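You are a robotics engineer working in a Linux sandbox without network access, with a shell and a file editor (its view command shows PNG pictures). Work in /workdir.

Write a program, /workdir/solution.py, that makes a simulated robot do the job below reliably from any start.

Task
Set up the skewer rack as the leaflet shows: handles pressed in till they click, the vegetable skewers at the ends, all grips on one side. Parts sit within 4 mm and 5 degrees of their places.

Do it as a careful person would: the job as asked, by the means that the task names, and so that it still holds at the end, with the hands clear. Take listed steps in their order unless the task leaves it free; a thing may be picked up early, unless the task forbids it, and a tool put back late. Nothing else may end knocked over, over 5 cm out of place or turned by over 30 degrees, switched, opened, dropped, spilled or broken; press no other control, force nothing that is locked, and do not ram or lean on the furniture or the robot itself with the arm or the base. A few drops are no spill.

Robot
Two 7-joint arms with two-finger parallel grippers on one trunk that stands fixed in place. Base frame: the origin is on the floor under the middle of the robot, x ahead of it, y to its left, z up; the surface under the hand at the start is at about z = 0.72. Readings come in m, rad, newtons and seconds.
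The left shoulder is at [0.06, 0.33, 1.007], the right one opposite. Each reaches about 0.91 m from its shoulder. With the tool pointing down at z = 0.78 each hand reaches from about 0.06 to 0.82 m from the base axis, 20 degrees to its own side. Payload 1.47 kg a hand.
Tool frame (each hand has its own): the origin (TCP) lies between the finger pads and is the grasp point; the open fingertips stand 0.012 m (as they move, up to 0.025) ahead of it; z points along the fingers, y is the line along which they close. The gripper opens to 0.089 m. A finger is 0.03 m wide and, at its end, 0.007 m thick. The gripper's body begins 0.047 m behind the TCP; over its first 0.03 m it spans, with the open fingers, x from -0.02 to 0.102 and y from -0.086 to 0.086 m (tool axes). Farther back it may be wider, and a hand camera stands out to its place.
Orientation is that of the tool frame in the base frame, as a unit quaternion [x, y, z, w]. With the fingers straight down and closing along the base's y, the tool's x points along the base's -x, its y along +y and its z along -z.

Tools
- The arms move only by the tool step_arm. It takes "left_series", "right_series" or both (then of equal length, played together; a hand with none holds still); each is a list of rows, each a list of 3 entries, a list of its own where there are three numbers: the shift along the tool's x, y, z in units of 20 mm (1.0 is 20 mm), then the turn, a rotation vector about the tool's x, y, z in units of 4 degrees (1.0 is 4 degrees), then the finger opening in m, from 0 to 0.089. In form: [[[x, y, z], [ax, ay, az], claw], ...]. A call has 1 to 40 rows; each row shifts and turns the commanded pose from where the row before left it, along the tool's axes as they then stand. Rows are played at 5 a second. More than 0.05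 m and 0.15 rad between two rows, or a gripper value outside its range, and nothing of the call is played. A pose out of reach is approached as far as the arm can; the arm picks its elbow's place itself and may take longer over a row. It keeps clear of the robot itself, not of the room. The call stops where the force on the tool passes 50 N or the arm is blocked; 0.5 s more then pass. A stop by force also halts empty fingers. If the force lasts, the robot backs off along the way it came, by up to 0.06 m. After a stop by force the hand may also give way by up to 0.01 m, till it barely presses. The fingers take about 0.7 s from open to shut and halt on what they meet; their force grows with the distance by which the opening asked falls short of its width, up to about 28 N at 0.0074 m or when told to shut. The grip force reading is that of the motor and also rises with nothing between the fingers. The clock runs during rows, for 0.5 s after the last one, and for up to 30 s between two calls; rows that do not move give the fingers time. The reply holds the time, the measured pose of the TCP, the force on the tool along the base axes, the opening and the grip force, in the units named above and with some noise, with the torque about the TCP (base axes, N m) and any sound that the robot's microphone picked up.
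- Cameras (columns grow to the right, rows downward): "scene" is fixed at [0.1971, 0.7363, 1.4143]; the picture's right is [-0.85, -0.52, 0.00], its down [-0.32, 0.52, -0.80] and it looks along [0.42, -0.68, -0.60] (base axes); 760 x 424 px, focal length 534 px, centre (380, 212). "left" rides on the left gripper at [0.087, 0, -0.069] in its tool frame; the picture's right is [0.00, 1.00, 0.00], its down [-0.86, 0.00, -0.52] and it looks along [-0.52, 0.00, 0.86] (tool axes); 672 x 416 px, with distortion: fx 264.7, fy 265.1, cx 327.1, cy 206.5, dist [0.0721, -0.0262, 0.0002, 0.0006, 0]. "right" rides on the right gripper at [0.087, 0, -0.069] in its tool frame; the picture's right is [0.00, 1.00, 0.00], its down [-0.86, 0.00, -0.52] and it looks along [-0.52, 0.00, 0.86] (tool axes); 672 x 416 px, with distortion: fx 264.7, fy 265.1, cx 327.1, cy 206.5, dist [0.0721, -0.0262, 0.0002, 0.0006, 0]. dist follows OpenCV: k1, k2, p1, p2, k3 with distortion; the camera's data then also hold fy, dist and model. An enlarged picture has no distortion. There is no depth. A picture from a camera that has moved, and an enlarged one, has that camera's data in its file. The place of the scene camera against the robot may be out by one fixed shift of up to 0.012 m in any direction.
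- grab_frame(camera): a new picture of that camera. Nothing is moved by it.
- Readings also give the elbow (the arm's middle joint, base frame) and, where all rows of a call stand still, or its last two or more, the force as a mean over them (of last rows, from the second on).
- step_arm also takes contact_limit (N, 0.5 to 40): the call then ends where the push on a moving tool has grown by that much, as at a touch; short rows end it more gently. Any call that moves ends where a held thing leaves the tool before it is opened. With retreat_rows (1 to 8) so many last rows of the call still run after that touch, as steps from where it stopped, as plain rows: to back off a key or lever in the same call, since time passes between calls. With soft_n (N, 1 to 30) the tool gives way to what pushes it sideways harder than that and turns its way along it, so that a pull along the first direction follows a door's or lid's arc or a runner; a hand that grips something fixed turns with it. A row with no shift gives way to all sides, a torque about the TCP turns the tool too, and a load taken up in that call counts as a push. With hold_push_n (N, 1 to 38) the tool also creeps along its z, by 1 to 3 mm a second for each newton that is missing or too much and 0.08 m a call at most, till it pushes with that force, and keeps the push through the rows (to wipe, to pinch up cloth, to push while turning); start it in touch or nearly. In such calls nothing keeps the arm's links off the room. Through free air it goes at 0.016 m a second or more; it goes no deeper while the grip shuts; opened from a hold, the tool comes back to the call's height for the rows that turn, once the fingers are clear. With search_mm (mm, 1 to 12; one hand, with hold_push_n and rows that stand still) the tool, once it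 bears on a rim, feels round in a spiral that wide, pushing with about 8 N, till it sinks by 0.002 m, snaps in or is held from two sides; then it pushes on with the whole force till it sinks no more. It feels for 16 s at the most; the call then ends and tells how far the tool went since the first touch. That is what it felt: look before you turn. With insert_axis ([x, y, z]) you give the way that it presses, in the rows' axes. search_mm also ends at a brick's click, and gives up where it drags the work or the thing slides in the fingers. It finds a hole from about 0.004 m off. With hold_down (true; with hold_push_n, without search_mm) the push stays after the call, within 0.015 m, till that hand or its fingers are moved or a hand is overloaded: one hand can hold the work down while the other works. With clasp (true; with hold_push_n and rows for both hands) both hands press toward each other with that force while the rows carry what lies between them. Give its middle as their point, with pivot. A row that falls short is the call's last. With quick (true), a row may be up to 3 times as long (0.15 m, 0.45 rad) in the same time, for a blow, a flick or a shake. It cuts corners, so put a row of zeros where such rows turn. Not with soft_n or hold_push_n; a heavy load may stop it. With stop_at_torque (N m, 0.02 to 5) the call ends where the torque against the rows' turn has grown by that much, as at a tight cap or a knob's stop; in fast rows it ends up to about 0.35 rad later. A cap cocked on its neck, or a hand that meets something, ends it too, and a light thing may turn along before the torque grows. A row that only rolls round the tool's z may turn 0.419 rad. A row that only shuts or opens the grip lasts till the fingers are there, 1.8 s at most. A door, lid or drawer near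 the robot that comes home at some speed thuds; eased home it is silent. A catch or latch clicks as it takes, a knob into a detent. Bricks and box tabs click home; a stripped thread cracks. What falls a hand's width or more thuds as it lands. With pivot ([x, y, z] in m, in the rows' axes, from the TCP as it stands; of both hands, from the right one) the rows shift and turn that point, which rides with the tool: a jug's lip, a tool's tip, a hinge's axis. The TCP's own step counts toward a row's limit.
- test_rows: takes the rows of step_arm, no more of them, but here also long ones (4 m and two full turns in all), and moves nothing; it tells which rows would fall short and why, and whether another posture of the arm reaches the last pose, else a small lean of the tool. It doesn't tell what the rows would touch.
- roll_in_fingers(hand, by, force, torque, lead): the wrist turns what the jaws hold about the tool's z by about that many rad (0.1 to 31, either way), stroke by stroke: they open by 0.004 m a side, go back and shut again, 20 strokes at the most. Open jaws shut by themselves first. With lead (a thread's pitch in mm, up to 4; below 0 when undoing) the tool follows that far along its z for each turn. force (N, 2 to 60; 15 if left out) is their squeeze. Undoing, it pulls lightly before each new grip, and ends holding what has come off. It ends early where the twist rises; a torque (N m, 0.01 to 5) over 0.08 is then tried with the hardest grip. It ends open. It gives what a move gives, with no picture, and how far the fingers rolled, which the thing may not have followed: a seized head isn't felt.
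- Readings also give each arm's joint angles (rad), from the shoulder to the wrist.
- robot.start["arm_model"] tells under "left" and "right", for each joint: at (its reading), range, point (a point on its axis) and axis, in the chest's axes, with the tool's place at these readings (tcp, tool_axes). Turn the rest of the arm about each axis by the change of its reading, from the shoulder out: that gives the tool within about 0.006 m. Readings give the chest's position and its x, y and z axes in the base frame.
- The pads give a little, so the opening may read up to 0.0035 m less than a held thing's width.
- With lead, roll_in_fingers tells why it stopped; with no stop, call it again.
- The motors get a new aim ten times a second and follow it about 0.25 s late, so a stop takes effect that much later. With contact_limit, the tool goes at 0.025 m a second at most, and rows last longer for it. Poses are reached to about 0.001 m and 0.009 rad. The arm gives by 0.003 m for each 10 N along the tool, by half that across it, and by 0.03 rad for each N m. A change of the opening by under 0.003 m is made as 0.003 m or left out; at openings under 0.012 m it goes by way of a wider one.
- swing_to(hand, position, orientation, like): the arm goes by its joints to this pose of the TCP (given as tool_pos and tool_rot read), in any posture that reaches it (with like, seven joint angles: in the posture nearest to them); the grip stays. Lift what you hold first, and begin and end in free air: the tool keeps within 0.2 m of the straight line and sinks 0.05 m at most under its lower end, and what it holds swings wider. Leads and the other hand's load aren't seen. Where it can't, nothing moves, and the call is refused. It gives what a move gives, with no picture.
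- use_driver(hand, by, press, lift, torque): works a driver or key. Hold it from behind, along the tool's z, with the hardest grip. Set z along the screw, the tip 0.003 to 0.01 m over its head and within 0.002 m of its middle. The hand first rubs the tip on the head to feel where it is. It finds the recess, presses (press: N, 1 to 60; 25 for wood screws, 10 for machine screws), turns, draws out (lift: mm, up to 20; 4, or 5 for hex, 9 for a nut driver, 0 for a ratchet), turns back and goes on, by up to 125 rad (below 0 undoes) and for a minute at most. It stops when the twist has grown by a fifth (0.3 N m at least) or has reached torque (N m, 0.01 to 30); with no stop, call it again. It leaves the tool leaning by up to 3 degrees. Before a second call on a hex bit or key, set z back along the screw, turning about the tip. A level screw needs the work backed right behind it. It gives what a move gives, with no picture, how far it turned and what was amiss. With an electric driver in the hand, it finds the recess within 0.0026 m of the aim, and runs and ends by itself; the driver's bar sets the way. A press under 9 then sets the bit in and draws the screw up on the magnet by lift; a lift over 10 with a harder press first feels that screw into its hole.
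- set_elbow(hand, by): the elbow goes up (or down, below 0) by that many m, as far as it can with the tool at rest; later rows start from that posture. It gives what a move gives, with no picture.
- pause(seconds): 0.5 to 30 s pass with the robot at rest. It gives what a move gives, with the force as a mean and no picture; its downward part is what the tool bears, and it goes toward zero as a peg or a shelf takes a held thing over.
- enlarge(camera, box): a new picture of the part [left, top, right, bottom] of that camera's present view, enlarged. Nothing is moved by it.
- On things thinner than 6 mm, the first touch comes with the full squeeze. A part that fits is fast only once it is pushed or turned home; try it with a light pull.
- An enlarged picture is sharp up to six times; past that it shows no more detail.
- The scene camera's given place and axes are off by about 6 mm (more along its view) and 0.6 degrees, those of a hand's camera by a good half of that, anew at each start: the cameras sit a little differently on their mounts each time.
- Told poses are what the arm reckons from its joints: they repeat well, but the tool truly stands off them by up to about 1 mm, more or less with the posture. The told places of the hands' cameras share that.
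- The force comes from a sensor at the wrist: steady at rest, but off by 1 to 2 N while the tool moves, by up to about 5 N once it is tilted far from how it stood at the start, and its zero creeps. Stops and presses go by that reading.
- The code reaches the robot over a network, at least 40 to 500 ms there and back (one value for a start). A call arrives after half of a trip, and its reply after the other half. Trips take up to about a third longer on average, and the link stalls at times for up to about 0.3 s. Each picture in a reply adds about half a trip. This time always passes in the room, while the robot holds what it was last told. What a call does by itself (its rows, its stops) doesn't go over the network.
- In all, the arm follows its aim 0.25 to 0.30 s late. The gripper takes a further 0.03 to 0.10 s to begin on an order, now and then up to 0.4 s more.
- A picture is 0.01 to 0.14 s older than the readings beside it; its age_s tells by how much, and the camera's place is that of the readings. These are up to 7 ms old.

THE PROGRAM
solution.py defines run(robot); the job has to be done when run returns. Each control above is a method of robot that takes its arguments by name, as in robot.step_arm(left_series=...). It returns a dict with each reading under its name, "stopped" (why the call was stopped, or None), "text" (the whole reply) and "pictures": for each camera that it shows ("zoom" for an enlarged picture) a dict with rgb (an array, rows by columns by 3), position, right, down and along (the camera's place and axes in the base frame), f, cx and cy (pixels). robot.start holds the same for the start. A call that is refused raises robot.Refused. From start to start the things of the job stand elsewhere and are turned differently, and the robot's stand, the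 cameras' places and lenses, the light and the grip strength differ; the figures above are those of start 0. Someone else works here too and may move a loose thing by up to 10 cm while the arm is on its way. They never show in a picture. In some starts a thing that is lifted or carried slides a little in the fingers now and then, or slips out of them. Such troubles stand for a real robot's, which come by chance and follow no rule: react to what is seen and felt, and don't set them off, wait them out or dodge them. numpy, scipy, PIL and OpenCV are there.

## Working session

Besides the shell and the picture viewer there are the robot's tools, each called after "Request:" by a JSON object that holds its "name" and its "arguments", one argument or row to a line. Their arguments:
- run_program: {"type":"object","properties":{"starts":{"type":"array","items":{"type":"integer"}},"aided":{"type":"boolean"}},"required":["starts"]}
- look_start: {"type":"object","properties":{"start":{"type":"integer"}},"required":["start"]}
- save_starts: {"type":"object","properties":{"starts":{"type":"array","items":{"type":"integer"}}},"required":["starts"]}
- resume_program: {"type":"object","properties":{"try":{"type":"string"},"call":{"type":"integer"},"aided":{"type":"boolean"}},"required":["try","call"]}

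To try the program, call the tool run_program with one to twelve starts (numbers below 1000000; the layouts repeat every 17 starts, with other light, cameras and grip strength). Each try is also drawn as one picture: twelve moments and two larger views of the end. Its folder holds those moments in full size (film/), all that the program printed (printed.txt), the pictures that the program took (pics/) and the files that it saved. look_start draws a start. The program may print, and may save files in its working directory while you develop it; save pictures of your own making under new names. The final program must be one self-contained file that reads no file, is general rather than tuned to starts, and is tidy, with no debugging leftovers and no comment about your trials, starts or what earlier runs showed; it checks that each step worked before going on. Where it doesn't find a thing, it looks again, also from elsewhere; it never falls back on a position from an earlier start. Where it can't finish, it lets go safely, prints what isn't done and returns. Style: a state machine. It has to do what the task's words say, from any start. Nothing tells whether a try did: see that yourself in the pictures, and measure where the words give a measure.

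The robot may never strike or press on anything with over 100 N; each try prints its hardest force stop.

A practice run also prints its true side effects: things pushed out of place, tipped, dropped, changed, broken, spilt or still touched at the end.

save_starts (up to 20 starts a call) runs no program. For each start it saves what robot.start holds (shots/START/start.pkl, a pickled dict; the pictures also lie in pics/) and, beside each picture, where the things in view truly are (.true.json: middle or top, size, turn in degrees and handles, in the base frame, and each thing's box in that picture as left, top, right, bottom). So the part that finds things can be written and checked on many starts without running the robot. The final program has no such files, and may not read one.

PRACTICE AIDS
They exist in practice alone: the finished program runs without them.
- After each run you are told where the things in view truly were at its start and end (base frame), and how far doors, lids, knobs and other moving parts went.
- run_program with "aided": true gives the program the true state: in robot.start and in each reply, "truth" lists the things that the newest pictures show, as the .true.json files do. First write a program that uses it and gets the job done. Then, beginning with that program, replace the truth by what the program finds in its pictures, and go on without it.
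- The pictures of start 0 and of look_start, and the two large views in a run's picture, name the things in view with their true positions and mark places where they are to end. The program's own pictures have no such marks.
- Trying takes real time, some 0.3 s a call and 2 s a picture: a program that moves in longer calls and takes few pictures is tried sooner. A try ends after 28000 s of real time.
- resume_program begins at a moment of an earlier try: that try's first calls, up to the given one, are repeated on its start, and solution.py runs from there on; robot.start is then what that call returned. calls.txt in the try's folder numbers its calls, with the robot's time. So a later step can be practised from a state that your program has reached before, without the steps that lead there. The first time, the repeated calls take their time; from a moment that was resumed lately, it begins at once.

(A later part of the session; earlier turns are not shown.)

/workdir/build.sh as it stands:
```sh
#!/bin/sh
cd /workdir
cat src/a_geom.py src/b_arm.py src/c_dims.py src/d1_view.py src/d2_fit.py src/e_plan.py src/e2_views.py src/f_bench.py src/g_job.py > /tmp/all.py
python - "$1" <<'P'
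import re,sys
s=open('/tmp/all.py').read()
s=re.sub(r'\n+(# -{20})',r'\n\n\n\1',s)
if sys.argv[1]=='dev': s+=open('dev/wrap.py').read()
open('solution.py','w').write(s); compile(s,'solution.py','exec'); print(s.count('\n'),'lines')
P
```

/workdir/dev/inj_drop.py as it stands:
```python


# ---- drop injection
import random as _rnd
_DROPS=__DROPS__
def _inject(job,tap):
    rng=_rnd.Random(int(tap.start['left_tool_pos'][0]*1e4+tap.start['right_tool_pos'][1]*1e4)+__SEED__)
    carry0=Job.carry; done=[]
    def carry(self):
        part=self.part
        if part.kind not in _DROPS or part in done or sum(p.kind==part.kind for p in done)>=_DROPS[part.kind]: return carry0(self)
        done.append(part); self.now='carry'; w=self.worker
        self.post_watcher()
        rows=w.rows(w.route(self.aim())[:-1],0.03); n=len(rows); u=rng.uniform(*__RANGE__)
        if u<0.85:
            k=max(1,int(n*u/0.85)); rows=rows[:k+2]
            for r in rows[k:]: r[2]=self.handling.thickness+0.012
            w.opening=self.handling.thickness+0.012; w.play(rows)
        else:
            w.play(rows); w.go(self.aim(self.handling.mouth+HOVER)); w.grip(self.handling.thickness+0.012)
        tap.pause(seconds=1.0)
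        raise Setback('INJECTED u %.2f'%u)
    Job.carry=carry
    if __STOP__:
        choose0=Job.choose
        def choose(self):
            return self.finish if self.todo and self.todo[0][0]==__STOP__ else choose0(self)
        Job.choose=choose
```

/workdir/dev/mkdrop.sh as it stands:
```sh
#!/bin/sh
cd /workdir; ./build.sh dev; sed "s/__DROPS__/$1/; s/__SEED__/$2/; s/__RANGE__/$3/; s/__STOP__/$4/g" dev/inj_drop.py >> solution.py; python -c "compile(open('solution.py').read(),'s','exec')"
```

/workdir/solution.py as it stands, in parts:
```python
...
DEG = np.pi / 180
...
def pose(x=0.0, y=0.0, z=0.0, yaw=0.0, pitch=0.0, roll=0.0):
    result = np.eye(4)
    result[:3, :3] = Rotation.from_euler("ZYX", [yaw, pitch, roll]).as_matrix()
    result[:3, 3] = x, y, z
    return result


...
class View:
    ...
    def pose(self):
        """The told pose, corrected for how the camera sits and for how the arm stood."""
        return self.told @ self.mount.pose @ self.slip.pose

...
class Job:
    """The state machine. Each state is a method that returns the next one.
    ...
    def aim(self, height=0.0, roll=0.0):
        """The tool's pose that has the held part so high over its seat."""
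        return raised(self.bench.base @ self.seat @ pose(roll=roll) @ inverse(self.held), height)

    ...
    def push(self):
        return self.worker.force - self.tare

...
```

```bash
cd /workdir && cat src/c_dims.py | head -150; cat dev/w.py
```

```text
# ---------------------------------------------------------------------------------------- parts
# The frame of a part lies in the middle of its foot, with x along it. That of a skewer lies in
# the middle of its grip, with x toward the tip.

BASE = (0.116, 0.082, 0.022)      # half length, half width, height
EAR = (0.140, 0.042)              # half length over the ears, half width of an ear
RECESS = (0.104, 0.060, 0.008)    # half length, half width, height of its floor
SLOT_Y = 0.071
HOLE = (0.128, 0.030)
PAN = (0.102, 0.058, 0.026)
RAIL = (0.108, 0.0015, 0.060)
NOTCHES = (-0.085, -0.051, -0.017, 0.017, 0.051, 0.085)
HANDLE_GRIP_HEIGHT = 0.068        # above the tips of the pins
FOOD = (0.049, 0.160)             # from the middle of a skewer's grip
SKEWER_TIP = 0.202

# What tells an edge (any contrast, warmer inside, darker inside) or a surface in a picture.
CONTRAST, WARMER, DARKER, RED, WOOD, GREENS, BROWN, BLACK, GREY = range(9)
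COLOURS = {RED: ((-14, 16), (0.22, 2), (0.12, 2)),     # hue, saturation, brightness
           WOOD: ((25, 64), (0.2, 2), (0.25, 2)),
           GREENS: ((60, 115), (0.35, 2), (0.12, 2)),
           BROWN: ((15, 32), (0.27, 2), (0.1, 0.78)),
           BLACK: ((-360, 360), (-1, 0.22), (-1, 0.45)),
           GREY: ((-360, 360), (-1, 0.2), (0.25, 2))}
X, Y, Z = np.eye(3)
CORNER, MARKING, ROUND = np.cos(45 * DEG), 0.0, -1.0


class Model:
    """What a thing looks like: points on its edges, coloured points, and boxes that hide things.

    An edge is a thin rod. It shows where its outline faces within a spread of its outward direction.
    """

    def __init__(self, period=np.pi):
        self.period = period               # of its looks, as it turns on the table
        self.edges = np.zeros((0, 13))     # point, tangent, outward, radius, spread, cue, scatter
        self.patches = np.zeros((0, 4))    # point, cue
        self.boxes = np.zeros((0, 2, 3))

    def edge(self, start, end, cue, outward=Z, spread=CORNER, radius=0.0, scatter=0.0003, spacing=0.005):
        start, end = np.array(start, float), np.array(end, float)
        count = max(1, round(length(end - start) / spacing))
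        points = start + np.outer((np.arange(count) + 0.5) / count, end - start)
        common = np.r_[unit(end - start), unit(np.array(outward, float)), radius, spread, cue, scatter]
        self.edges = np.vstack([self.edges, np.c_[points, np.tile(common, (count, 1))]])

    def rod(self, start, end, radius, cue, **options):
        self.edge(start, end, cue, spread=ROUND, radius=radius, **options)

    def ring(self, centre, axis, size, cue, facing, count=12, **options):
        """A circle; facing tells whether it is the upper (1) or lower (-1) rim of a disc, or flat (0)."""
        first = unit(np.cross(axis, (0.1, 1.0, 0.2)))
        for angle in np.arange(count) * 2 * np.pi / count:
            radial = np.cos(angle) * first + np.sin(angle) * np.cross(axis, first)
            point, half = centre + size * radial, 1e-4 * np.cross(axis, radial)
            self.edge(point - half, point + half, cue, radial + facing * axis, CORNER if facing else MARKING, **options)

    def prism(self, corners, low, high, cue, radius=0.0, **options):
        """An upright solid over a counter-clockwise polygon, with edges rounded by the radius."""
        corners = np.c_[corners, np.zeros(len(corners))]
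        sides = unit(np.roll(corners, -1, 0) - corners)
        normals = np.cross(sides, Z)
        for index, (start, end) in enumerate(zip(corners, np.roll(corners, -1, 0))):
            inset, trim = radius * normals[index], radius * sides[index]
            for level, facing in ((low + radius, -1), (high - radius, 1)):
                self.edge(start - inset + trim + level * Z, end - inset - trim + level * Z, cue,
                          normals[index] + facing * Z, radius=radius, **options)
            if np.cross(sides[index - 1], sides[index])[2] > 0.9:
                outward = normals[index - 1] + normals[index]
                self.edge(start - radius * outward + (low + radius) * Z, start - radius * outward + (high - radius) * Z,
                          cue, outward, radius=radius, **options)

    def box(self, low, high):
        self.boxes = np.concatenate([self.boxes, np.sort([low, high], axis=0)[None]])

    def paint(self, xs, ys, zs, cue):
        self.patches = np.vstack([self.patches, [(*point, cue) for point in itertools.product(xs, ys, zs)]])

    def include(self, other, frame):
        """Adds another model, shifted and turned by right angles."""
        turn, edges = frame[:3, :3].T, other.edges
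        edges = np.c_[apply(frame, edges[:, :3]), edges[:, 3:6] @ turn, edges[:, 6:9] @ turn, edges[:, 9:]]
        self.edges = np.vstack([self.edges, edges])
        self.patches = np.vstack([self.patches, np.c_[apply(frame, other.patches[:, :3]), other.patches[:, 3]]])
        self.boxes = np.concatenate([self.boxes, np.sort(apply(frame, other.boxes), axis=1)])
        return self

    def corners(self):
        """The corners of a box around the thing."""
        low = (self.edges[:, :3] - self.edges[:, 9:10]).min(axis=0)
        high = (self.edges[:, :3] + self.edges[:, 9:10]).max(axis=0)
        return np.array(list(itertools.product(*zip(low, high))))

    def middle(self):
        return self.corners.mean(axis=0)

    def filling(self, margin=0.0):
        """Points on the edges and all through the boxes, grown by the margin."""
        return np.vstack([self.edges[:, :3]] + [
            list(itertools.product(*(np.linspace(low, high, int((high - low) / 0.01) + 2) for low, high in box.T)))
            for box in self.boxes + np.array([[-margin], [margin]])])


def rectangle(x, y, half_length, half_width):
    return np.array([(1, -1), (1, 1), (-1, 1), (-1, -1)]) * (half_length, half_width) + (x, y)


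def base_model():
    model, (body, width, top) = Model(), BASE
    half = np.array([(body, -width), (body, -EAR[1]), (EAR[0], -EAR[1]), EAR, (body, EAR[1]), (body, width)])
    model.prism(np.vstack([half, -half]), 0, top, WARMER, radius=0.0015, spacing=0.007)
    model.box((-body, -width, 0), (body, width, RECESS[2]))
    for side in (-1, 1):
        model.box((-body, side * RECESS[1], 0), (body, side * width, top))
        model.box((side * RECESS[0], -width, 0), (side * body, width, top))
        model.box((side * body, -EAR[1], 0), (side * EAR[0], EAR[1], top))
        model.paint(np.linspace(-0.1, 0.1, 12), [side * 0.078], [top], RED)
        model.paint([side * 0.11, side * 0.134], np.linspace(-0.02, 0.02, 3), [top], RED)
        for other in (-1, 1):
            model.ring(np.array([side * HOLE[0], other * HOLE[1], top - 0.0008]), Z, 0.0033, DARKER, 0, count=8)
    model.paint(np.linspace(-0.08, 0.08, 5), np.linspace(-0.04, 0.04, 3), [RECESS[2]], RED)
    return model


def holder_model():
    model = Model(period=2 * np.pi)
    model.prism(rectangle(0, 0, 0.116, 0.070), 0, 0.006, CONTRAST, radius=0.001, spacing=0.008)
    model.box((-0.116, -0.070, 0), (0.116, 0.070, 0.006))
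    blocks = [(0, y, 0.116, 0.011) for y in (0.002, 0.057)] + [(x, -0.056, 0.042, 0.012) for x in (-0.06, 0.06)]
    for x, y, half_length, half_width in blocks:
        model.prism(rectangle(x, y, half_length, half_width), 0, 0.020, CONTRAST, radius=0.001, spacing=0.01)
        model.box((x - half_length, y - half_width, 0), (x + half_length, y + half_width, 0.020))
        model.paint(x + np.linspace(-0.9, 0.9, 6) * half_length, y + np.array([-0.007, 0.007]), [0.020], WOOD)
    model.paint(np.linspace(-0.105, 0.105, 6), (-0.026, 0.03), [0.006], WOOD)
    for y, side in itertools.product((0.002, 0.057), (-1, 1)):
        start, end = ((x, y + side * 0.002, 0.020) for x in (-RAIL[0], RAIL[0]))
        model.edge(start, end, DARKER, side * Y, MARKING, spacing=0.008)
    return model


def pan_model():
    model, (long, wide, top), bend, wall = Model(), PAN, 0.010, 0.0007
    for angle in np.arange(4) * np.pi / 2:
        outward, along = np.round(pose(yaw=angle)[:3, :2].T)
        reach, half = abs(outward @ PAN), abs(along @ PAN) - bend
        middle = (reach - wall) * outward + (top - wall) * Z
        model.rod(middle - half * along, middle + half * along, wall, CONTRAST, scatter=0.0006, spacing=0.008)
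# helpers for logs of the state machine
import sys,glob,os,pickle,types; sys.path.insert(0,'/workdir/dev')
from data import *
for f in sorted(glob.glob('/workdir/src/*.py')): exec(compile(open(f).read(),f,'exec'))
cv2.setNumThreads(1)
np.set_printoptions(precision=1,suppress=True,linewidth=200)
MM=np.r_[[1e3]*3,[1/DEG]*3]
NAMES={'base':'rack base','pan':'drip pan','rail':'notched rail','handle':'rack handle','lamb':'lamb skewer','vegetable':'vegetable skewer','holder':'rail holder'}
CEN={'base':[0,0,.011],'pan':[0,0,.013],'rail':[0,0,.03],'handle':[0,0,.038],'lamb':[.091,0,0],'vegetable':[.091,0,0],'holder':[0,0,.01]}
def tnear(truth,kind,P):
    c=[(length(apply(P,CEN[kind])-t['centre']),i,t) for i,t in enumerate(truth) if NAMES[kind] in t['name']]
    if not c: return None
    t=min(c)[2]; y=t['yaw']*DEG+(np.pi/2 if kind in('handle','lamb','vegetable') else 0); y=heading(P)+near_angle(2*(y-heading(P)))/2
    return pose(*t['centre'],y)@pose(*-np.array(CEN[kind]))
def off(truth,kind,P):
    T=tnear(truth,kind,P)
    return None if T is None else np.r_[(apply(P,CEN[kind])-apply(T,CEN[kind]))@T[:3,:3],between(T,P)[3:]]*MM
def mkview(e,tint=None):
    pic=dict(e['cam']); pic['rgb']=im=rgb(e)
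    v=View(pic,e.get('tint',np.ones(3)) if tint is None else tint,Body(None,e['mounts'][e['side']]),[Body(hand_model(w,s!=e['side']),P) for s,(P,w) in e['tools'].items()]); v.raw=im; v.e=e; return v
_st=pickle.load(open('/workdir/shots/0/start.pkl','rb'))
def mkbench(e):
    b=Bench(types.SimpleNamespace(start=_st)); b.base,b.holder=e['base'],e['holder']; b.parts=[Part(*p) for p in e['parts']]
    for a in b.arms: a.pose,a.width=e['tools'][a.side]
    return b
def draw(v,bodies,others=(),S=1.5,crop=None):
    im=cv2.resize(v.raw,None,fx=S,fy=S,interpolation=cv2.INTER_CUBIC).copy()
    for b in bodies:
        P,N,C,_=v.outline(b); ok=v.shows(P,list(bodies)+list(others))
        uv=(v.project(P)[0]+0.5)*S-0.5
        for p,c in zip(uv[ok],C[ok]): cv2.circle(im,tuple(np.round(p*8).astype(int)),9,[(255,255,0),(0,255,255),(0,255,0)][c],-1,cv2.LINE_AA,3)
    if crop is not None:
        uv=v.project(crop)[0]*S; lo=np.clip(uv.min(0)-25,0,None).astype(int); hi=(uv.max(0)+25).astype(int); im=im[lo[1]:hi[1],lo[0]:hi[0]]
    return im
def sheet(ims,out='/workdir/v/a.png',cols=2):
    w=max(i.shape[1] for i in ims); h=max(i.shape[0] for i in ims); M=np.zeros((h*((len(ims)+cols-1)//cols),w*cols,3),np.uint8)
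    for k,i in enumerate(ims): M[k//cols*h:k//cols*h+i.shape[0],k%cols*w:k%cols*w+i.shape[1]]=i
    Image.fromarray(M).save(out)
def calls(run,s): return pickle.load(open(f'/workdir/runs/{run:03d}_start{s}/calls.pkl','rb'))
```

```bash
cd /workdir && cat >> dev/inj_drop.py <<'E'
    tip0=Job.tip_over
    def tip_over(self):
        r=tip0(self); print('     TIP',round(self.tip/DEG),self.worker.side,'push',self.push(),'h %.1f'%((self.worker.pose[2,3]-self.aim(0,self.tip)[2,3])*1e3)); return r
    Job.tip_over=tip_over
E
sh dev/mkdrop.sh "{'lamb':3,'vegetable':2}" 31 "(0.05,0.9)" None; tail -32 solution.py | head -8
```

```text
1955 lines


# ---- drop injection
import random as _rnd
_DROPS={'lamb':3,'vegetable':2}
def _inject(job,tap):
    rng=_rnd.Random(int(tap.start['left_tool_pos'][0]*1e4+tap.start['right_tool_pos'][1]*1e4)+31)
    carry0=Job.carry; done=[]
```

Request:
{"name": "run_program", "arguments": {
  "starts": [67,69,71,74,75,76,78,80],
  "aided": true
}}

```text
start 67: the program ran to its end; ended at 1927 s after 703 calls; force stops 0; side effects: sk skewer2 was dropped, not set down; sk skewer1 was dropped, not set down; sk skewer4 was dropped, not set down; picture: runs/030_start67/film.png
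truly, at the start (base frame, m): skewer rack base middle [0.591, 0.023, 0.731], turned 168.0 degrees; drip pan middle [0.782, 0.296, 0.733], turned -77.0 degrees; notched rail middle [0.585, 0.318, 0.756], turned -105.0 degrees; notched rail middle [0.638, 0.304, 0.756], turned -105.0 degrees; vegetable skewer middle [0.659, -0.224, 0.737], turned -64.0 degrees; lamb skewer middle [0.642, -0.186, 0.737], turned -66.0 degrees; lamb skewer middle [0.677, -0.261, 0.737], turned -64.0 degrees; lamb skewer middle [0.729, -0.372, 0.737], turned -65.0 degrees; lamb skewer middle [0.694, -0.298, 0.737], turned -64.0 degrees; vegetable skewer middle [0.712, -0.335, 0.737], turned -65.0 degrees; rack handle middle [0.545, 0.391, 0.765], turned -15.0 degrees; rack handle middle [0.513, 0.276, 0.765], turned -15.0 degrees; rail holder middle [0.583, 0.319, 0.73], turned -105.0 degrees; skewer platter middle [0.688, -0.278, 0.725], turned -65.0 degrees
truly, at the end (base frame, m): skewer rack base middle [0.591, 0.023, 0.731], turned 168.0 degrees; drip pan middle [0.591, 0.024, 0.741], turned 168.0 degrees; notched rail middle [0.605, 0.092, 0.758], turned 168.0 degrees; notched rail middle [0.576, -0.047, 0.758], turned 168.0 degrees; vegetable skewer middle [0.659, -0.224, 0.737], turned -64.0 degrees; lamb skewer middle [0.64, 0.01, 0.778], turned -11.0 degrees; lamb skewer middle [0.604, 0.006, 0.778], turned -13.0 degrees; lamb skewer middle [0.73, -0.372, 0.737], turned -65.0 degrees; lamb skewer middle [0.595, -0.114, 0.774], turned 80.0 degrees; vegetable skewer middle [0.712, -0.335, 0.737], turned -65.0 degrees; rack handle middle [0.465, 0.049, 0.767], turned -12.0 degrees; rack handle middle [0.716, -0.003, 0.767], turned -12.0 degrees; rail holder middle [0.583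, 0.319, 0.73], turned -105.0 degrees; skewer platter middle [0.688, -0.278, 0.725], turned -65.0 degrees; press lid middle [0.6, 0.51, 0.737], turned -90.0 degrees; press spindle middle [0.71, 0.52, 0.772], turned -90.0 degrees

start 69: the program ran to its end; ended at 1308 s after 492 calls; force stops 0; side effects: none; picture: runs/030_start69/film.png
truly, at the start (base frame, m): skewer rack base middle [0.502, -0.018, 0.731], turned -155.0 degrees; drip pan middle [0.856, 0.258, 0.733], turned 6.0 degrees; notched rail middle [0.499, 0.264, 0.756], turned -86.0 degrees; notched rail middle [0.554, 0.268, 0.756], turned -86.0 degrees; vegetable skewer middle [0.556, -0.285, 0.737], turned -81.0 degrees; lamb skewer middle [0.55, -0.244, 0.737], turned -83.0 degrees; lamb skewer middle [0.561, -0.326, 0.737], turned -82.0 degrees; lamb skewer middle [0.577, -0.447, 0.737], turned -83.0 degrees; lamb skewer middle [0.566, -0.367, 0.737], turned -81.0 degrees; vegetable skewer middle [0.572, -0.407, 0.737], turned -82.0 degrees; rack handle middle [0.437, 0.321, 0.765], turned 4.0 degrees; rack handle middle [0.445, 0.201, 0.765], turned 4.0 degrees; rail holder middle [0.497, 0.264, 0.73], turned -86.0 degrees; skewer platter middle [0.567, -0.346, 0.725], turned -82.0 degrees
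truly, at the end (base frame, m): skewer rack base middle [0.502, -0.018, 0.731], turned -155.0 degrees; drip pan middle [0.502, -0.014, 0.741], turned 25.0 degrees; notched rail middle [0.532, -0.08, 0.758], turned -155.0 degrees; notched rail middle [0.473, 0.048, 0.758], turned -155.0 degrees; vegetable skewer middle [0.555, -0.287, 0.737], turned -81.0 degrees; lamb skewer middle [0.554, -0.006, 0.778], turned -154.0 degrees; lamb skewer middle [0.559, -0.119, 0.772], turned 114.0 degrees; lamb skewer middle [0.577, -0.45, 0.737], turned -83.0 degrees; lamb skewer middle [0.566, -0.369, 0.737], turned -81.0 degrees; vegetable skewer middle [0.572, -0.409, 0.737], turned -82.0 degrees; rack handle middle [0.386, -0.071, 0.767], turned 24.0 degrees; rack handle middle [0.619, 0.036, 0.767], turned 25.0 degrees; skewer platter middle [0.567, -0.348, 0.725], turned -82.0 degrees; rail holder middle [0.497, 0.264, 0.73], turned -86.0 degrees; press handle middle [0.53, 0.6, 0.729], turned -90.0 degrees; pasta press stand middle [0.66, 0.64, 0.775], turned -90.0 degrees

start 71: the program ran to its end; ended at 1588 s after 576 calls; force stops 0; side effects: sk skewer1 was dropped, not set down; sk skewer0 was dropped, not set down; sk skewer5 was dropped, not set down; sk skewer2 was dropped, not set down; picture: runs/030_start71/film.png
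truly, at the start (base frame, m): skewer rack base middle [0.588, 0.036, 0.731], turned 157.0 degrees; drip pan middle [0.697, 0.304, 0.733], turned -92.0 degrees; notched rail middle [0.527, 0.315, 0.756], turned -101.0 degrees; notched rail middle [0.581, 0.304, 0.756], turned -101.0 degrees; vegetable skewer middle [0.685, -0.248, 0.737], turned -91.0 degrees; lamb skewer middle [0.686, -0.207, 0.737], turned -93.0 degrees; lamb skewer middle [0.683, -0.289, 0.737], turned -91.0 degrees; lamb skewer middle [0.679, -0.412, 0.737], turned -92.0 degrees; lamb skewer middle [0.682, -0.33, 0.737], turned -91.0 degrees; vegetable skewer middle [0.681, -0.371, 0.737], turned -92.0 degrees; rack handle middle [0.482, 0.385, 0.765], turned -11.0 degrees; rack handle middle [0.459, 0.267, 0.765], turned -11.0 degrees; skewer platter middle [0.686, -0.309, 0.725], turned -92.0 degrees; rail holder middle [0.525, 0.315, 0.73], turned -101.0 degrees; skewer rack leaflet middle [0.932, 0.145, 0.838], turned -90.0 degrees; press spindle middle [0.66, 0.52, 0.772], turned -90.0 degrees
truly, at the end (base frame, m): skewer rack base middle [0.588, 0.036, 0.731], turned 157.0 degrees; drip pan middle [0.589, 0.036, 0.741], turned 157.0 degrees; notched rail middle [0.617, 0.102, 0.758], turned 157.0 degrees; notched rail middle [0.561, -0.028, 0.758], turned 157.0 degrees; vegetable skewer middle [0.66, -0.011, 0.778], turned -23.0 degrees; lamb skewer middle [0.63, 0.003, 0.778], turned -23.0 degrees; lamb skewer middle [0.598, 0.015, 0.778], turned 157.0 degrees; lamb skewer middle [0.536, 0.042, 0.778], turned -24.0 degrees; lamb skewer middle [0.566, 0.028, 0.778], turned -23.0 degrees; vegetable skewer middle [0.504, 0.055, 0.778], turned -23.0 degrees; rack handle middle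 [0.471, 0.086, 0.767], turned -23.0 degrees; rack handle middle [0.706, -0.015, 0.767], turned -23.0 degrees; rail holder middle [0.526, 0.315, 0.73], turned -101.0 degrees; skewer platter middle [0.686, -0.31, 0.725], turned -92.0 degrees; press spindle middle [0.66, 0.52, 0.772], turned -90.0 degrees; spindle holder middle [0.66, 0.52, 0.738], turned -90.0 degrees

start 74: the program ran to its end; ended at 1533 s after 585 calls; force stops 0; side effects: none; picture: runs/030_start74/film.png
truly, at the start (base frame, m): skewer rack base middle [0.663, 0.044, 0.731], turned 162.0 degrees; drip pan middle [0.757, 0.35, 0.733], turned -119.0 degrees; notched rail middle [0.496, 0.32, 0.756], turned -54.0 degrees; notched rail middle [0.541, 0.352, 0.756], turned -54.0 degrees; vegetable skewer middle [0.66, -0.189, 0.737], turned -91.0 degrees; lamb skewer middle [0.662, -0.148, 0.737], turned -93.0 degrees; lamb skewer middle [0.658, -0.23, 0.737], turned -92.0 degrees; lamb skewer middle [0.653, -0.353, 0.737], turned -93.0 degrees; lamb skewer middle [0.657, -0.271, 0.737], turned -91.0 degrees; vegetable skewer middle [0.655, -0.312, 0.737], turned -92.0 degrees; rack handle middle [0.414, 0.335, 0.765], turned 36.0 degrees; rack handle middle [0.484, 0.238, 0.765], turned 36.0 degrees; rail holder middle [0.495, 0.319, 0.73], turned -54.0 degrees; skewer platter middle [0.661, -0.251, 0.725], turned -92.0 degrees
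truly, at the end (base frame, m): skewer rack base middle [0.627, 0.052, 0.731], turned 162.0 degrees; drip pan middle [0.626, 0.053, 0.741], turned 162.0 degrees; notched rail middle [0.606, -0.014, 0.758], turned -18.0 degrees; notched rail middle [0.649, 0.121, 0.758], turned -18.0 degrees; vegetable skewer middle [0.705, 0.014, 0.778], turned -18.0 degrees; lamb skewer middle [0.671, 0.024, 0.778], turned -17.0 degrees; lamb skewer middle [0.639, 0.033, 0.778], turned -18.0 degrees; lamb skewer middle [0.575, 0.055, 0.778], turned -18.0 degrees; lamb skewer middle [0.608, 0.045, 0.778], turned -18.0 degrees; vegetable skewer middle [0.543, 0.065, 0.778], turned -18.0 degrees; rack handle middle [0.505, 0.091, 0.767], turned -18.0 degrees; rack handle middle [0.749, 0.013, 0.767], turned -18.0 degrees; rail holder middle [0.495, 0.319, 0.73], turned -54.0 degrees; skewer platter middle [0.661, -0.251, 0.725], turned -92.0 degrees; press spindle middle [0.71, 0.57, 0.772], turned -90.0 degrees; spindle holder middle [0.71, 0.57, 0.738], turned -90.0 degrees

start 75: the program ran to its end; ended at 3127 s after 1030 calls; force stops 0; side effects: sk skewer1 was dropped, not set down; sk skewer5 was dropped, not set down; sk skewer0 was dropped, not set down; picture: runs/030_start75/film.png
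truly, at the start (base frame, m): skewer rack base middle [0.601, 0.059, 0.731], turned 174.0 degrees; drip pan middle [0.844, 0.36, 0.733], turned -161.0 degrees; notched rail middle [0.626, 0.306, 0.756], turned -80.0 degrees; notched rail middle [0.68, 0.316, 0.756], turned -80.0 degrees; vegetable skewer middle [0.7, -0.162, 0.737], turned -81.0 degrees; lamb skewer middle [0.693, -0.121, 0.737], turned -83.0 degrees; lamb skewer middle [0.705, -0.203, 0.737], turned -81.0 degrees; lamb skewer middle [0.723, -0.324, 0.737], turned -82.0 degrees; lamb skewer middle [0.711, -0.243, 0.737], turned -81.0 degrees; vegetable skewer middle [0.717, -0.284, 0.737], turned -82.0 degrees; rack handle middle [0.559, 0.356, 0.765], turned 10.0 degrees; rack handle middle [0.579, 0.238, 0.765], turned 10.0 degrees; skewer platter middle [0.711, -0.223, 0.725], turned -82.0 degrees; rail holder middle [0.624, 0.306, 0.73], turned -80.0 degrees
truly, at the end (base frame, m): skewer rack base middle [0.601, 0.059, 0.731], turned 174.0 degrees; drip pan middle [0.602, 0.061, 0.741], turned 174.0 degrees; notched rail middle [0.593, -0.01, 0.758], turned 174.0 degrees; notched rail middle [0.608, 0.132, 0.758], turned 174.0 degrees; vegetable skewer middle [0.684, 0.037, 0.778], turned 175.0 degrees; lamb skewer middle [0.65, 0.04, 0.778], turned -6.0 degrees; lamb skewer middle [0.549, 0.051, 0.779], turned -6.0 degrees; lamb skewer middle [0.617, 0.044, 0.778], turned -6.0 degrees; lamb skewer middle [0.583, 0.047, 0.778], turned 174.0 degrees; vegetable skewer middle [0.515, 0.057, 0.778], turned -6.0 degrees; rack handle middle [0.474, 0.073, 0.767], turned -6.0 degrees; rack handle middle [0.728, 0.046, 0.767], turned -6.0 degrees; rail holder middle [0.623, 0.306, 0.73], turned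 -80.0 degrees; press lid middle [0.65, 0.51, 0.737], turned -90.0 degrees; skewer platter middle [0.711, -0.223, 0.725], turned -82.0 degrees; press spindle middle [0.76, 0.52, 0.772], turned -90.0 degrees

start 76: the program ran to its end; ended at 1790 s after 532 calls; force stops 0; side effects: none; picture: runs/030_start76/film.png
truly, at the start (base frame, m): skewer rack base middle [0.585, 0.06, 0.731], turned 27.0 degrees; drip pan middle [0.715, 0.331, 0.733], turned -83.0 degrees; notched rail middle [0.536, 0.356, 0.756], turned -77.0 degrees; notched rail middle [0.59, 0.369, 0.756], turned -77.0 degrees; vegetable skewer middle [0.633, -0.169, 0.737], turned -92.0 degrees; lamb skewer middle [0.635, -0.128, 0.737], turned -94.0 degrees; lamb skewer middle [0.631, -0.21, 0.737], turned -93.0 degrees; lamb skewer middle [0.624, -0.333, 0.737], turned -94.0 degrees; lamb skewer middle [0.628, -0.251, 0.737], turned -92.0 degrees; vegetable skewer middle [0.626, -0.292, 0.737], turned -93.0 degrees; rack handle middle [0.466, 0.402, 0.765], turned 13.0 degrees; rack handle middle [0.493, 0.285, 0.765], turned 13.0 degrees; skewer platter middle [0.632, -0.23, 0.725], turned -93.0 degrees; rail holder middle [0.534, 0.356, 0.73], turned -77.0 degrees
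truly, at the end (base frame, m): skewer rack base middle [0.585, 0.06, 0.731], turned 27.0 degrees; drip pan middle [0.584, 0.06, 0.741], turned -153.0 degrees; notched rail middle [0.618, -0.003, 0.758], turned -153.0 degrees; notched rail middle [0.551, 0.125, 0.758], turned -153.0 degrees; vegetable skewer middle [0.633, -0.169, 0.737], turned -92.0 degrees; lamb skewer middle [0.638, 0.069, 0.778], turned 28.0 degrees; lamb skewer middle [0.631, -0.21, 0.737], turned -93.0 degrees; lamb skewer middle [0.624, -0.333, 0.737], turned -94.0 degrees; lamb skewer middle [0.628, -0.251, 0.737], turned -92.0 degrees; vegetable skewer middle [0.626, -0.292, 0.737], turned -93.0 degrees; rack handle middle [0.471, 0.001, 0.767], turned 27.0 degrees; rack handle middle [0.698, 0.119, 0.767], turned 27.0 degrees; rail holder middle [0.533, 0.357, 0.73], turned -77.0 degrees; skewer platter middle [0.632, -0.23, 0.725], turned -93.0 degrees; press spindle middle [0.66, 0.57, 0.772], turned -90.0 degrees; spindle holder middle [0.66, 0.57, 0.738], turned -90.0 degrees

start 78: the program ran to its end; ended at 1134 s after 429 calls; force stops 0; side effects: none; picture: runs/030_start78/film.png
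truly, at the start (base frame, m): skewer rack base middle [0.524, 0.035, 0.731], turned 0.0 degrees; drip pan middle [0.801, 0.237, 0.733], turned -92.0 degrees; notched rail middle [0.595, 0.273, 0.756], turned -84.0 degrees; notched rail middle [0.65, 0.278, 0.756], turned -84.0 degrees; vegetable skewer middle [0.627, -0.172, 0.737], turned -91.0 degrees; lamb skewer middle [0.628, -0.13, 0.737], turned -93.0 degrees; lamb skewer middle [0.625, -0.213, 0.737], turned -91.0 degrees; lamb skewer middle [0.621, -0.335, 0.737], turned -92.0 degrees; lamb skewer middle [0.624, -0.254, 0.737], turned -91.0 degrees; vegetable skewer middle [0.623, -0.294, 0.737], turned -92.0 degrees; rack handle middle [0.531, 0.327, 0.765], turned 6.0 degrees; rack handle middle [0.543, 0.208, 0.765], turned 6.0 degrees; skewer platter middle [0.628, -0.233, 0.725], turned -92.0 degrees; rail holder middle [0.593, 0.273, 0.73], turned -84.0 degrees
truly, at the end (base frame, m): skewer rack base middle [0.524, 0.035, 0.731], turned 0.0 degrees; drip pan middle [0.525, 0.037, 0.741], turned 180.0 degrees; notched rail middle [0.524, -0.036, 0.758], turned 180.0 degrees; notched rail middle [0.524, 0.106, 0.758], turned 180.0 degrees; vegetable skewer middle [0.627, -0.172, 0.737], turned -91.0 degrees; lamb skewer middle [0.575, 0.022, 0.778], turned -180.0 degrees; lamb skewer middle [0.594, -0.119, 0.737], turned -92.0 degrees; lamb skewer middle [0.621, -0.335, 0.737], turned -92.0 degrees; lamb skewer middle [0.624, -0.254, 0.737], turned -91.0 degrees; vegetable skewer middle [0.623, -0.294, 0.737], turned -92.0 degrees; rack handle middle [0.396, 0.036, 0.767], turned 0.0 degrees; rack handle middle [0.652, 0.035, 0.767], turned 0.0 degrees; rail holder middle [0.593, 0.273, 0.73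], turned -84.0 degrees; skewer platter middle [0.628, -0.233, 0.725], turned -92.0 degrees; press spindle middle [0.71, 0.52, 0.772], turned -90.0 degrees; spindle holder middle [0.71, 0.52, 0.738], turned -90.0 degrees

start 80: the program ran to its end; ended at 1793 s after 635 calls; force stops 1, the hardest at 56 N; side effects: sk skewer1 was dropped, not set down; sk skewer4 was dropped, not set down; sk skewer2 was dropped, not set down; sk skewer5 was dropped, not set down; picture: runs/030_start80/film.png
truly, at the start (base frame, m): skewer rack base middle [0.588, 0.051, 0.731], turned -174.0 degrees; drip pan middle [0.73, 0.301, 0.733], turned -86.0 degrees; notched rail middle [0.52, 0.308, 0.756], turned -69.0 degrees; notched rail middle [0.571, 0.328, 0.756], turned -69.0 degrees; vegetable skewer middle [0.652, -0.159, 0.737], turned -86.0 degrees; lamb skewer middle [0.65, -0.118, 0.737], turned -88.0 degrees; lamb skewer middle [0.654, -0.2, 0.737], turned -87.0 degrees; lamb skewer middle [0.659, -0.323, 0.737], turned -88.0 degrees; lamb skewer middle [0.655, -0.241, 0.737], turned -86.0 degrees; vegetable skewer middle [0.657, -0.282, 0.737], turned -87.0 degrees; rack handle middle [0.444, 0.343, 0.765], turned 21.0 degrees; rack handle middle [0.488, 0.232, 0.765], turned 21.0 degrees; rail holder middle [0.518, 0.308, 0.73], turned -69.0 degrees; skewer platter middle [0.657, -0.22, 0.725], turned -87.0 degrees
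truly, at the end (base frame, m): skewer rack base middle [0.588, 0.051, 0.731], turned -174.0 degrees; drip pan middle [0.588, 0.052, 0.741], turned -174.0 degrees; notched rail middle [0.595, -0.018, 0.758], turned -174.0 degrees; notched rail middle [0.581, 0.123, 0.758], turned -174.0 degrees; vegetable skewer middle [0.674, 0.047, 0.778], turned 6.0 degrees; lamb skewer middle [0.641, 0.043, 0.778], turned 6.0 degrees; lamb skewer middle [0.607, 0.04, 0.778], turned 6.0 degrees; lamb skewer middle [0.539, 0.033, 0.778], turned 6.0 degrees; lamb skewer middle [0.573, 0.038, 0.778], turned 6.0 degrees; vegetable skewer middle [0.506, 0.03, 0.778], turned 6.0 degrees; rack handle middle [0.46, 0.038, 0.767], turned 6.0 degrees; rack handle middle [0.715, 0.065, 0.767], turned 6.0 degrees; rail holder middle [0.518, 0.308, 0.73], turned -69.0 degrees; press spindle middle [0.66, 0.52, 0.772], turned -90.0 degrees; skewer platter middle [0.657, -0.22, 0.725], turned -87.0 degrees; spindle holder middle [0.66, 0.52, 0.738], turned -90.0 degrees
```

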